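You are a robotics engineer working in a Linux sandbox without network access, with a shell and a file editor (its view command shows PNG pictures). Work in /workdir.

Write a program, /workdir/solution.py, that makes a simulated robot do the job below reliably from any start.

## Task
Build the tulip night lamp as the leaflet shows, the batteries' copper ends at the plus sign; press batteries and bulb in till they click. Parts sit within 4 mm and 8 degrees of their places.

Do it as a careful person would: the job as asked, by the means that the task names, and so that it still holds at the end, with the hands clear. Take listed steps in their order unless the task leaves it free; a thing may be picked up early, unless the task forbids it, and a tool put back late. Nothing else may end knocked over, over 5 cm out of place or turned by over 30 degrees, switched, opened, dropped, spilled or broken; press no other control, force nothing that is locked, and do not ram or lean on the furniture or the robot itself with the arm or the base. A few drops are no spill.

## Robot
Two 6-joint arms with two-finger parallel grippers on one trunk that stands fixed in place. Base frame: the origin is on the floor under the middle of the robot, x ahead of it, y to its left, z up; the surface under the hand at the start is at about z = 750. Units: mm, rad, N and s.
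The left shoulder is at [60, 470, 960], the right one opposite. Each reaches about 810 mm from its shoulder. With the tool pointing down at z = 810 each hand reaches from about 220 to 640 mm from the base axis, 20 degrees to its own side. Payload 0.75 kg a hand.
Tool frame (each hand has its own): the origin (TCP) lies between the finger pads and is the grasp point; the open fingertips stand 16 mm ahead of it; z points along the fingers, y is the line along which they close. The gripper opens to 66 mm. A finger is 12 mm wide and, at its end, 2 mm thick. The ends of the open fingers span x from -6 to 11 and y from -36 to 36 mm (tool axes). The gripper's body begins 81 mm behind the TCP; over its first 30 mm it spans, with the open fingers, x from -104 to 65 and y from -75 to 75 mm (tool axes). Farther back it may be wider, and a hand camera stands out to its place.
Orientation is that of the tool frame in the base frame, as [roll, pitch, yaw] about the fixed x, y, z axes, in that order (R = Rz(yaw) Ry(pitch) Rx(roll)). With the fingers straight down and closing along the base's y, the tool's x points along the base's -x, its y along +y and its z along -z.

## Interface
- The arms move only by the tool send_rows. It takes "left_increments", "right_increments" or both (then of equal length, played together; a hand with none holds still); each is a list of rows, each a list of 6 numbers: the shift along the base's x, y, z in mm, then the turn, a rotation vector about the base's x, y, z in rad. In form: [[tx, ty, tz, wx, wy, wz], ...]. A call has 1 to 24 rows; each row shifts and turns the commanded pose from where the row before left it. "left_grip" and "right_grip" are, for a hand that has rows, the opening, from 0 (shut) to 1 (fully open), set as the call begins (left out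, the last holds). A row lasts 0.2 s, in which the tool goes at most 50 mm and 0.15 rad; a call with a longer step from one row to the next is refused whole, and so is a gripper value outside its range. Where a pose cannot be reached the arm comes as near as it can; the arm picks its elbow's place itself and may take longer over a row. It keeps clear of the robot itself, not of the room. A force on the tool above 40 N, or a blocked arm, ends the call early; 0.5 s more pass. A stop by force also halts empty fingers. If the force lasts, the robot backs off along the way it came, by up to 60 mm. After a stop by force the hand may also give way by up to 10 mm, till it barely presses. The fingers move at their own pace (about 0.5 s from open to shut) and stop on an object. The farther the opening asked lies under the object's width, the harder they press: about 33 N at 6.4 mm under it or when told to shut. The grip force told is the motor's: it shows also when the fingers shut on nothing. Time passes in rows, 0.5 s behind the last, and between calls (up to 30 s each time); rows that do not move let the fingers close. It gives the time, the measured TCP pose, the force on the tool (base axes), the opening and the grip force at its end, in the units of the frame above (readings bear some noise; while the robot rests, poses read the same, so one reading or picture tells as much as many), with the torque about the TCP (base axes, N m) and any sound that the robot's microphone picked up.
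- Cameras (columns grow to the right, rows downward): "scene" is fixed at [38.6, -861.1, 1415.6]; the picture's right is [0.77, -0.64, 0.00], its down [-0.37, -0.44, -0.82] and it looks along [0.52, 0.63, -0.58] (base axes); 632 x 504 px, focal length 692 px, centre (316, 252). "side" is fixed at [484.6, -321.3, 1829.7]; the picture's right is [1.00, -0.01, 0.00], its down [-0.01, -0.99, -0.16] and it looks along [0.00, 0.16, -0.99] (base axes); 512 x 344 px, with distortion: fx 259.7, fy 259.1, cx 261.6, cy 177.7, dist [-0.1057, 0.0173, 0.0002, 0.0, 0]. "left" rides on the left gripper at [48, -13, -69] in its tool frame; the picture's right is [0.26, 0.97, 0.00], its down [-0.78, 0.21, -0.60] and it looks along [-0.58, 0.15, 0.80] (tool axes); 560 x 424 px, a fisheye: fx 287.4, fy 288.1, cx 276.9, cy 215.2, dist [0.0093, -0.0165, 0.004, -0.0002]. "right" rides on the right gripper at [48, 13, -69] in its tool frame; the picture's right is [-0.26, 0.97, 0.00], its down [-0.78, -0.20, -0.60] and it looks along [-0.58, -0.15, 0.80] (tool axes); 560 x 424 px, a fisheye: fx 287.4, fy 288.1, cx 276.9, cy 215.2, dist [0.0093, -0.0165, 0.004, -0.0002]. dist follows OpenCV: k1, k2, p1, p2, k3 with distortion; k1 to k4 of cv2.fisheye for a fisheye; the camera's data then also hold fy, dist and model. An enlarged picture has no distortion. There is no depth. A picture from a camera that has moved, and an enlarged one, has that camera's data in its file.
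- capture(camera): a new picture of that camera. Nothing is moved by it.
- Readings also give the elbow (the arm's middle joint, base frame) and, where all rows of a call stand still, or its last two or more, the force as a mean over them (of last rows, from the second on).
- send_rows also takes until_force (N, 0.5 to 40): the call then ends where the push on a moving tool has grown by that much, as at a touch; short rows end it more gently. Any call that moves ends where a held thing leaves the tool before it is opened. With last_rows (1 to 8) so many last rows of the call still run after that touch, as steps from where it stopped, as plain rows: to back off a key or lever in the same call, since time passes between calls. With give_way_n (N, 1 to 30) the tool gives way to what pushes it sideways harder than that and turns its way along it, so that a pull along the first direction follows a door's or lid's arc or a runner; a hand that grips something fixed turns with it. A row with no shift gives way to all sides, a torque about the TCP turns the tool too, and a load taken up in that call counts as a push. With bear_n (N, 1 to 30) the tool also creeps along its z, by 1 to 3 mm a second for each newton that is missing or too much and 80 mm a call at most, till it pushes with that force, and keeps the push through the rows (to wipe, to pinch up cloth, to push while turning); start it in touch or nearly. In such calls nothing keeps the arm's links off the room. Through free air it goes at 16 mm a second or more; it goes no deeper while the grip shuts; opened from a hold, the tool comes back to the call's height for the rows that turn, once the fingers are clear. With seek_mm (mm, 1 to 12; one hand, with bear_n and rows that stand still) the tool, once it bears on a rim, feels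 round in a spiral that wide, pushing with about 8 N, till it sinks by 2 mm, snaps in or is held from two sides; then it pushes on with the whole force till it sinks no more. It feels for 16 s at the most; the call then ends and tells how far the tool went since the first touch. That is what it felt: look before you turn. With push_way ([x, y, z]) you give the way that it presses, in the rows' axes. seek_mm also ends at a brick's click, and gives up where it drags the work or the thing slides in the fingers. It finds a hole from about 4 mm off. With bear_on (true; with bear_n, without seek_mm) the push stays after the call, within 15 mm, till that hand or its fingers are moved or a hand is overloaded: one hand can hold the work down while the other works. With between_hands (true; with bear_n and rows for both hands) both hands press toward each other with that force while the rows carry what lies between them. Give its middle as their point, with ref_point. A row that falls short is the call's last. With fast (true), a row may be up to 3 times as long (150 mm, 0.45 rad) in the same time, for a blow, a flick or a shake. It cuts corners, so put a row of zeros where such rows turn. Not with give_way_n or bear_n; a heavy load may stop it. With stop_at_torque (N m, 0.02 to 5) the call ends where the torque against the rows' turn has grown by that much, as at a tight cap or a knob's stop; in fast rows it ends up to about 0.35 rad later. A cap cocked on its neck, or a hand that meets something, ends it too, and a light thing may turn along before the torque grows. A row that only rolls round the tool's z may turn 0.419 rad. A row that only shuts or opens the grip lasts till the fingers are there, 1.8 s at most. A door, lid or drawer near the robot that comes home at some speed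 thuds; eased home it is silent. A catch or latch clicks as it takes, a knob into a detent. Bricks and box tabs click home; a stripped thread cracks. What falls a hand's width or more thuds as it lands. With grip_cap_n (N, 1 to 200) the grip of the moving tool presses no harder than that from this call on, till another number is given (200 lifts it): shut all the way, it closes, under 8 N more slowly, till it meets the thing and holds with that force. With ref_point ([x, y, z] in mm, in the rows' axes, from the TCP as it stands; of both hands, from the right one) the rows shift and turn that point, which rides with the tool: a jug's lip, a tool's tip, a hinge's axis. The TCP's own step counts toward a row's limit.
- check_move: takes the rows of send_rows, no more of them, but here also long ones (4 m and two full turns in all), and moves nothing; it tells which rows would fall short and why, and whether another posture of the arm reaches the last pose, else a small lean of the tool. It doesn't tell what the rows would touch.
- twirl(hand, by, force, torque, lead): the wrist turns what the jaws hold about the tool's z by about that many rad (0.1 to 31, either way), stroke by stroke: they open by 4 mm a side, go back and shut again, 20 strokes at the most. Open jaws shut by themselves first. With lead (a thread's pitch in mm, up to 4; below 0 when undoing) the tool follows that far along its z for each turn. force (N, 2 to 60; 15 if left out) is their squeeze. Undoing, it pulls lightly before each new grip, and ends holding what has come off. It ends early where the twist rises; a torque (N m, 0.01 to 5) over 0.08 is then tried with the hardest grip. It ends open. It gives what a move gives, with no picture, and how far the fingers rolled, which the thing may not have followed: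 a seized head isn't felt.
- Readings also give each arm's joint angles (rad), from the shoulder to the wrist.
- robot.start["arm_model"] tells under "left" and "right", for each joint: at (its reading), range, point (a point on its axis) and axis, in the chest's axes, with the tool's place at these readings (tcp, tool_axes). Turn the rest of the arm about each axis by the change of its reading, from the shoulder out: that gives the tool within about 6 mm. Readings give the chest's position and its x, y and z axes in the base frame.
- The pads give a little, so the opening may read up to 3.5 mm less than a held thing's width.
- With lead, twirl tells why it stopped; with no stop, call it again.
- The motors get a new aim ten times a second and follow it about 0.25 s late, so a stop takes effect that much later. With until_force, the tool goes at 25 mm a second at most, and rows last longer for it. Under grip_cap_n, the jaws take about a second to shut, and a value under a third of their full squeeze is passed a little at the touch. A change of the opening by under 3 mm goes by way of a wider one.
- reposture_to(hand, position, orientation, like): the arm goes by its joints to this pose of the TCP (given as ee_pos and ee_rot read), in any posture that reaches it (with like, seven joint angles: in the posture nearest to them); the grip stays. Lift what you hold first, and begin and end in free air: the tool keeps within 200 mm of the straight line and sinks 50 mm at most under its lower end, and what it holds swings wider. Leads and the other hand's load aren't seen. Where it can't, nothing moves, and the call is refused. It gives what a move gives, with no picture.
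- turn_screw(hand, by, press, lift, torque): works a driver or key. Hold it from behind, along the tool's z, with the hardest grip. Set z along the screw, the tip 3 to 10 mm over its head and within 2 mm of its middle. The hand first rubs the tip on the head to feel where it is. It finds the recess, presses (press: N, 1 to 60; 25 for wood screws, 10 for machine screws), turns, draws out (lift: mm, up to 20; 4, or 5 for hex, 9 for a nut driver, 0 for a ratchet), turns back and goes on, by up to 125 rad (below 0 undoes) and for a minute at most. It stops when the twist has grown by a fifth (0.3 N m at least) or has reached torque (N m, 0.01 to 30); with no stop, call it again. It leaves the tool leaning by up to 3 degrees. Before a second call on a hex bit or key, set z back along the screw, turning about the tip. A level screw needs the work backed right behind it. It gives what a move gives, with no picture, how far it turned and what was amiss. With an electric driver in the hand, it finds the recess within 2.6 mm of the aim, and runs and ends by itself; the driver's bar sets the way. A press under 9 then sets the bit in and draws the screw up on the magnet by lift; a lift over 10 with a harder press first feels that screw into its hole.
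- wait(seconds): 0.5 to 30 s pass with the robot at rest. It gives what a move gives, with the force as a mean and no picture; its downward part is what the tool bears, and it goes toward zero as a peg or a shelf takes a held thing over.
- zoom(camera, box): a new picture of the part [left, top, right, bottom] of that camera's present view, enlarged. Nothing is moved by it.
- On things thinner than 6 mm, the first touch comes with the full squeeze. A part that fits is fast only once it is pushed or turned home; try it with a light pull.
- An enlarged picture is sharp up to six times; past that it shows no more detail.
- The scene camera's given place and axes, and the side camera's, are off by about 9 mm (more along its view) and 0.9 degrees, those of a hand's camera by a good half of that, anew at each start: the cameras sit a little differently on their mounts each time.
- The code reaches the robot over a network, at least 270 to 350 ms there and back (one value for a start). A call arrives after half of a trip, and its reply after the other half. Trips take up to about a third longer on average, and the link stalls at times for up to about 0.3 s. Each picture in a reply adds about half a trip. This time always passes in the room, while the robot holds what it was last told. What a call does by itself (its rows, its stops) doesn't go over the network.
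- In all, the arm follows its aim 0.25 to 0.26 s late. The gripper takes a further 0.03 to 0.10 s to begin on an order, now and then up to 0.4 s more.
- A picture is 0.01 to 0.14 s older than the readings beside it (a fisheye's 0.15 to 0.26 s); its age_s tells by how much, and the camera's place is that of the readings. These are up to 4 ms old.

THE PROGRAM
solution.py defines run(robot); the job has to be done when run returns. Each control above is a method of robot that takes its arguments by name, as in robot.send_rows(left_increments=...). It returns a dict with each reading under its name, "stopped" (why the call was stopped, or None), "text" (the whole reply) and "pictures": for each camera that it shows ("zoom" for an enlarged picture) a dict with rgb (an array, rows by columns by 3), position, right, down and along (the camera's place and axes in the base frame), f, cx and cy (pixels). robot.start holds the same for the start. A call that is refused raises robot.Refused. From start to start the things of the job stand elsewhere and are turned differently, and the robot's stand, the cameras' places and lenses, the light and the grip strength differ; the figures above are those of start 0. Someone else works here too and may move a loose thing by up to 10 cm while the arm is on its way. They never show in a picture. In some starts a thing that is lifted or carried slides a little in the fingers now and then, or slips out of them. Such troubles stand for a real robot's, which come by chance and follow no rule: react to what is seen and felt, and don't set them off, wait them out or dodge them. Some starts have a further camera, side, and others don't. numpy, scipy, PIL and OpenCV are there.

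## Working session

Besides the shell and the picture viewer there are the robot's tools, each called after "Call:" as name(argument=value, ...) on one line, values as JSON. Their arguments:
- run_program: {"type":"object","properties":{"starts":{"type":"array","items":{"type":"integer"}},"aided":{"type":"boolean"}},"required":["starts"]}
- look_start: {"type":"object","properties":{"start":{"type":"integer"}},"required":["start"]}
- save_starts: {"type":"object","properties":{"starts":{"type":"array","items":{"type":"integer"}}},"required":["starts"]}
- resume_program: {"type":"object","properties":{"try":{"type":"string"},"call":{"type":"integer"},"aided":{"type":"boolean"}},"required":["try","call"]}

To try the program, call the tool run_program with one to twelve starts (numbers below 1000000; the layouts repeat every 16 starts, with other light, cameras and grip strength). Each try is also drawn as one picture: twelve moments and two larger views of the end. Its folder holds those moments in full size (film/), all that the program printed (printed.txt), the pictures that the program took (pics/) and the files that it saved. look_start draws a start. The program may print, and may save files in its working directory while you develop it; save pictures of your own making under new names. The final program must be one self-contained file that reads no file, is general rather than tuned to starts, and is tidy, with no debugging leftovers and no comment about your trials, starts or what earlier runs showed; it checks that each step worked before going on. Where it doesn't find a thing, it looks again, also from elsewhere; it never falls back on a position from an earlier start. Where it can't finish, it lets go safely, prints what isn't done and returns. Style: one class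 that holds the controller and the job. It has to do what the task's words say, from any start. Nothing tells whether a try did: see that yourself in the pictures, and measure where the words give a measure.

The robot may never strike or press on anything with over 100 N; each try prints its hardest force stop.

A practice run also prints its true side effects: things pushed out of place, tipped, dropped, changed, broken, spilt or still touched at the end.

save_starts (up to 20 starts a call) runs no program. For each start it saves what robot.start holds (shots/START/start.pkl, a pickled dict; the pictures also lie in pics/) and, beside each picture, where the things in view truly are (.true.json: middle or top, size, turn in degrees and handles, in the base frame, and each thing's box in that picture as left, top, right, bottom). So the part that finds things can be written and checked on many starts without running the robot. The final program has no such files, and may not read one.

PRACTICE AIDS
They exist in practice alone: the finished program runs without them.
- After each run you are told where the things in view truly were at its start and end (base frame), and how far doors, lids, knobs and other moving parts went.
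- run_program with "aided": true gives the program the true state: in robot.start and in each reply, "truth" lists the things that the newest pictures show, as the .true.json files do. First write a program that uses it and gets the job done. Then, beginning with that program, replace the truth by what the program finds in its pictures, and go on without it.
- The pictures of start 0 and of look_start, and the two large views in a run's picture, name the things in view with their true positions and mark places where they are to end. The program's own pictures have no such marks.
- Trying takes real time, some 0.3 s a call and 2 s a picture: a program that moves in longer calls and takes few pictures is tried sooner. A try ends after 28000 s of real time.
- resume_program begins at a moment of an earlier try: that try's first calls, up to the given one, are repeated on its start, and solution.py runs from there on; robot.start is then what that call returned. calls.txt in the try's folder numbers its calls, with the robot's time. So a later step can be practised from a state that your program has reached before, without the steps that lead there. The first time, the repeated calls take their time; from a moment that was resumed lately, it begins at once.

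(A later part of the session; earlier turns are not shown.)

View /workdir/pics/m.png

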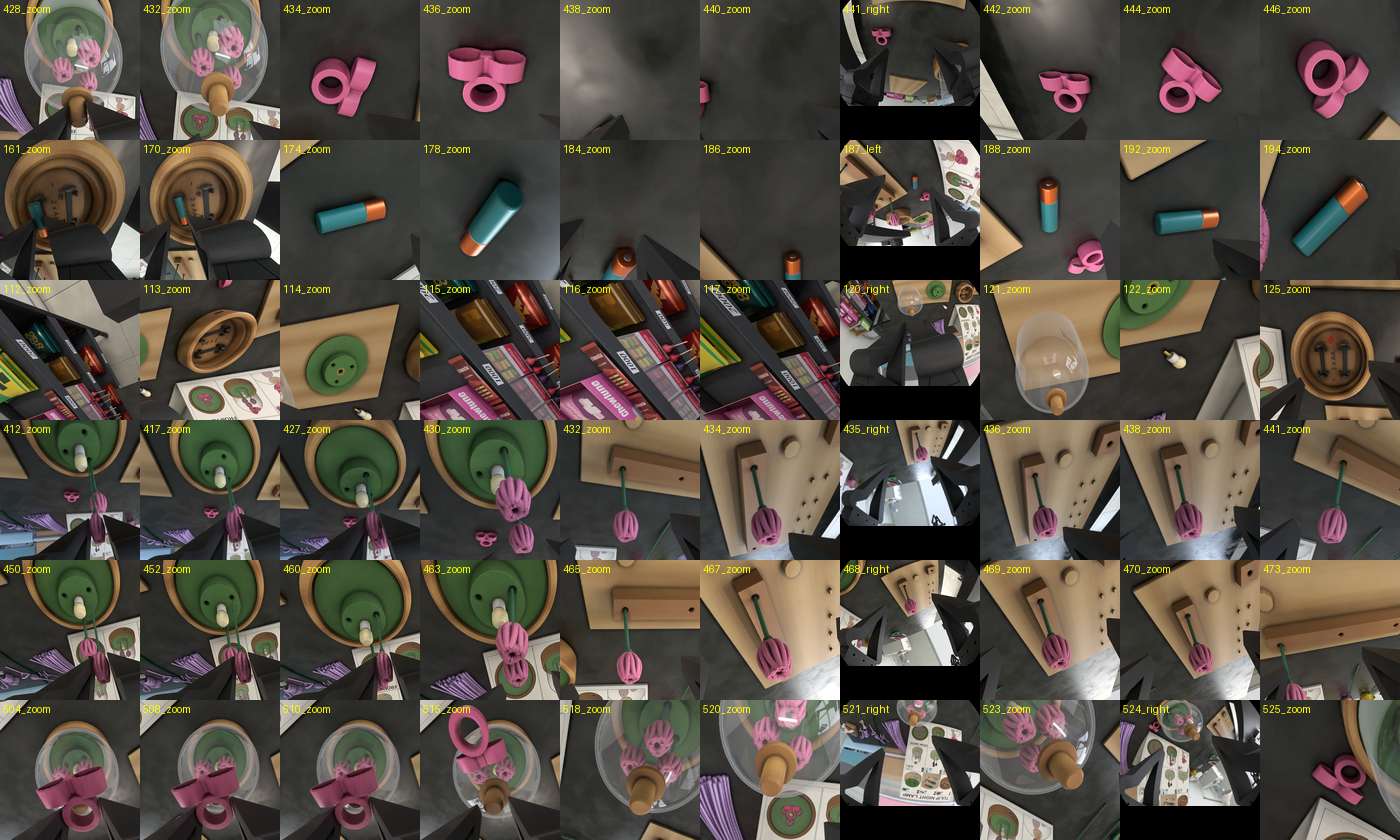

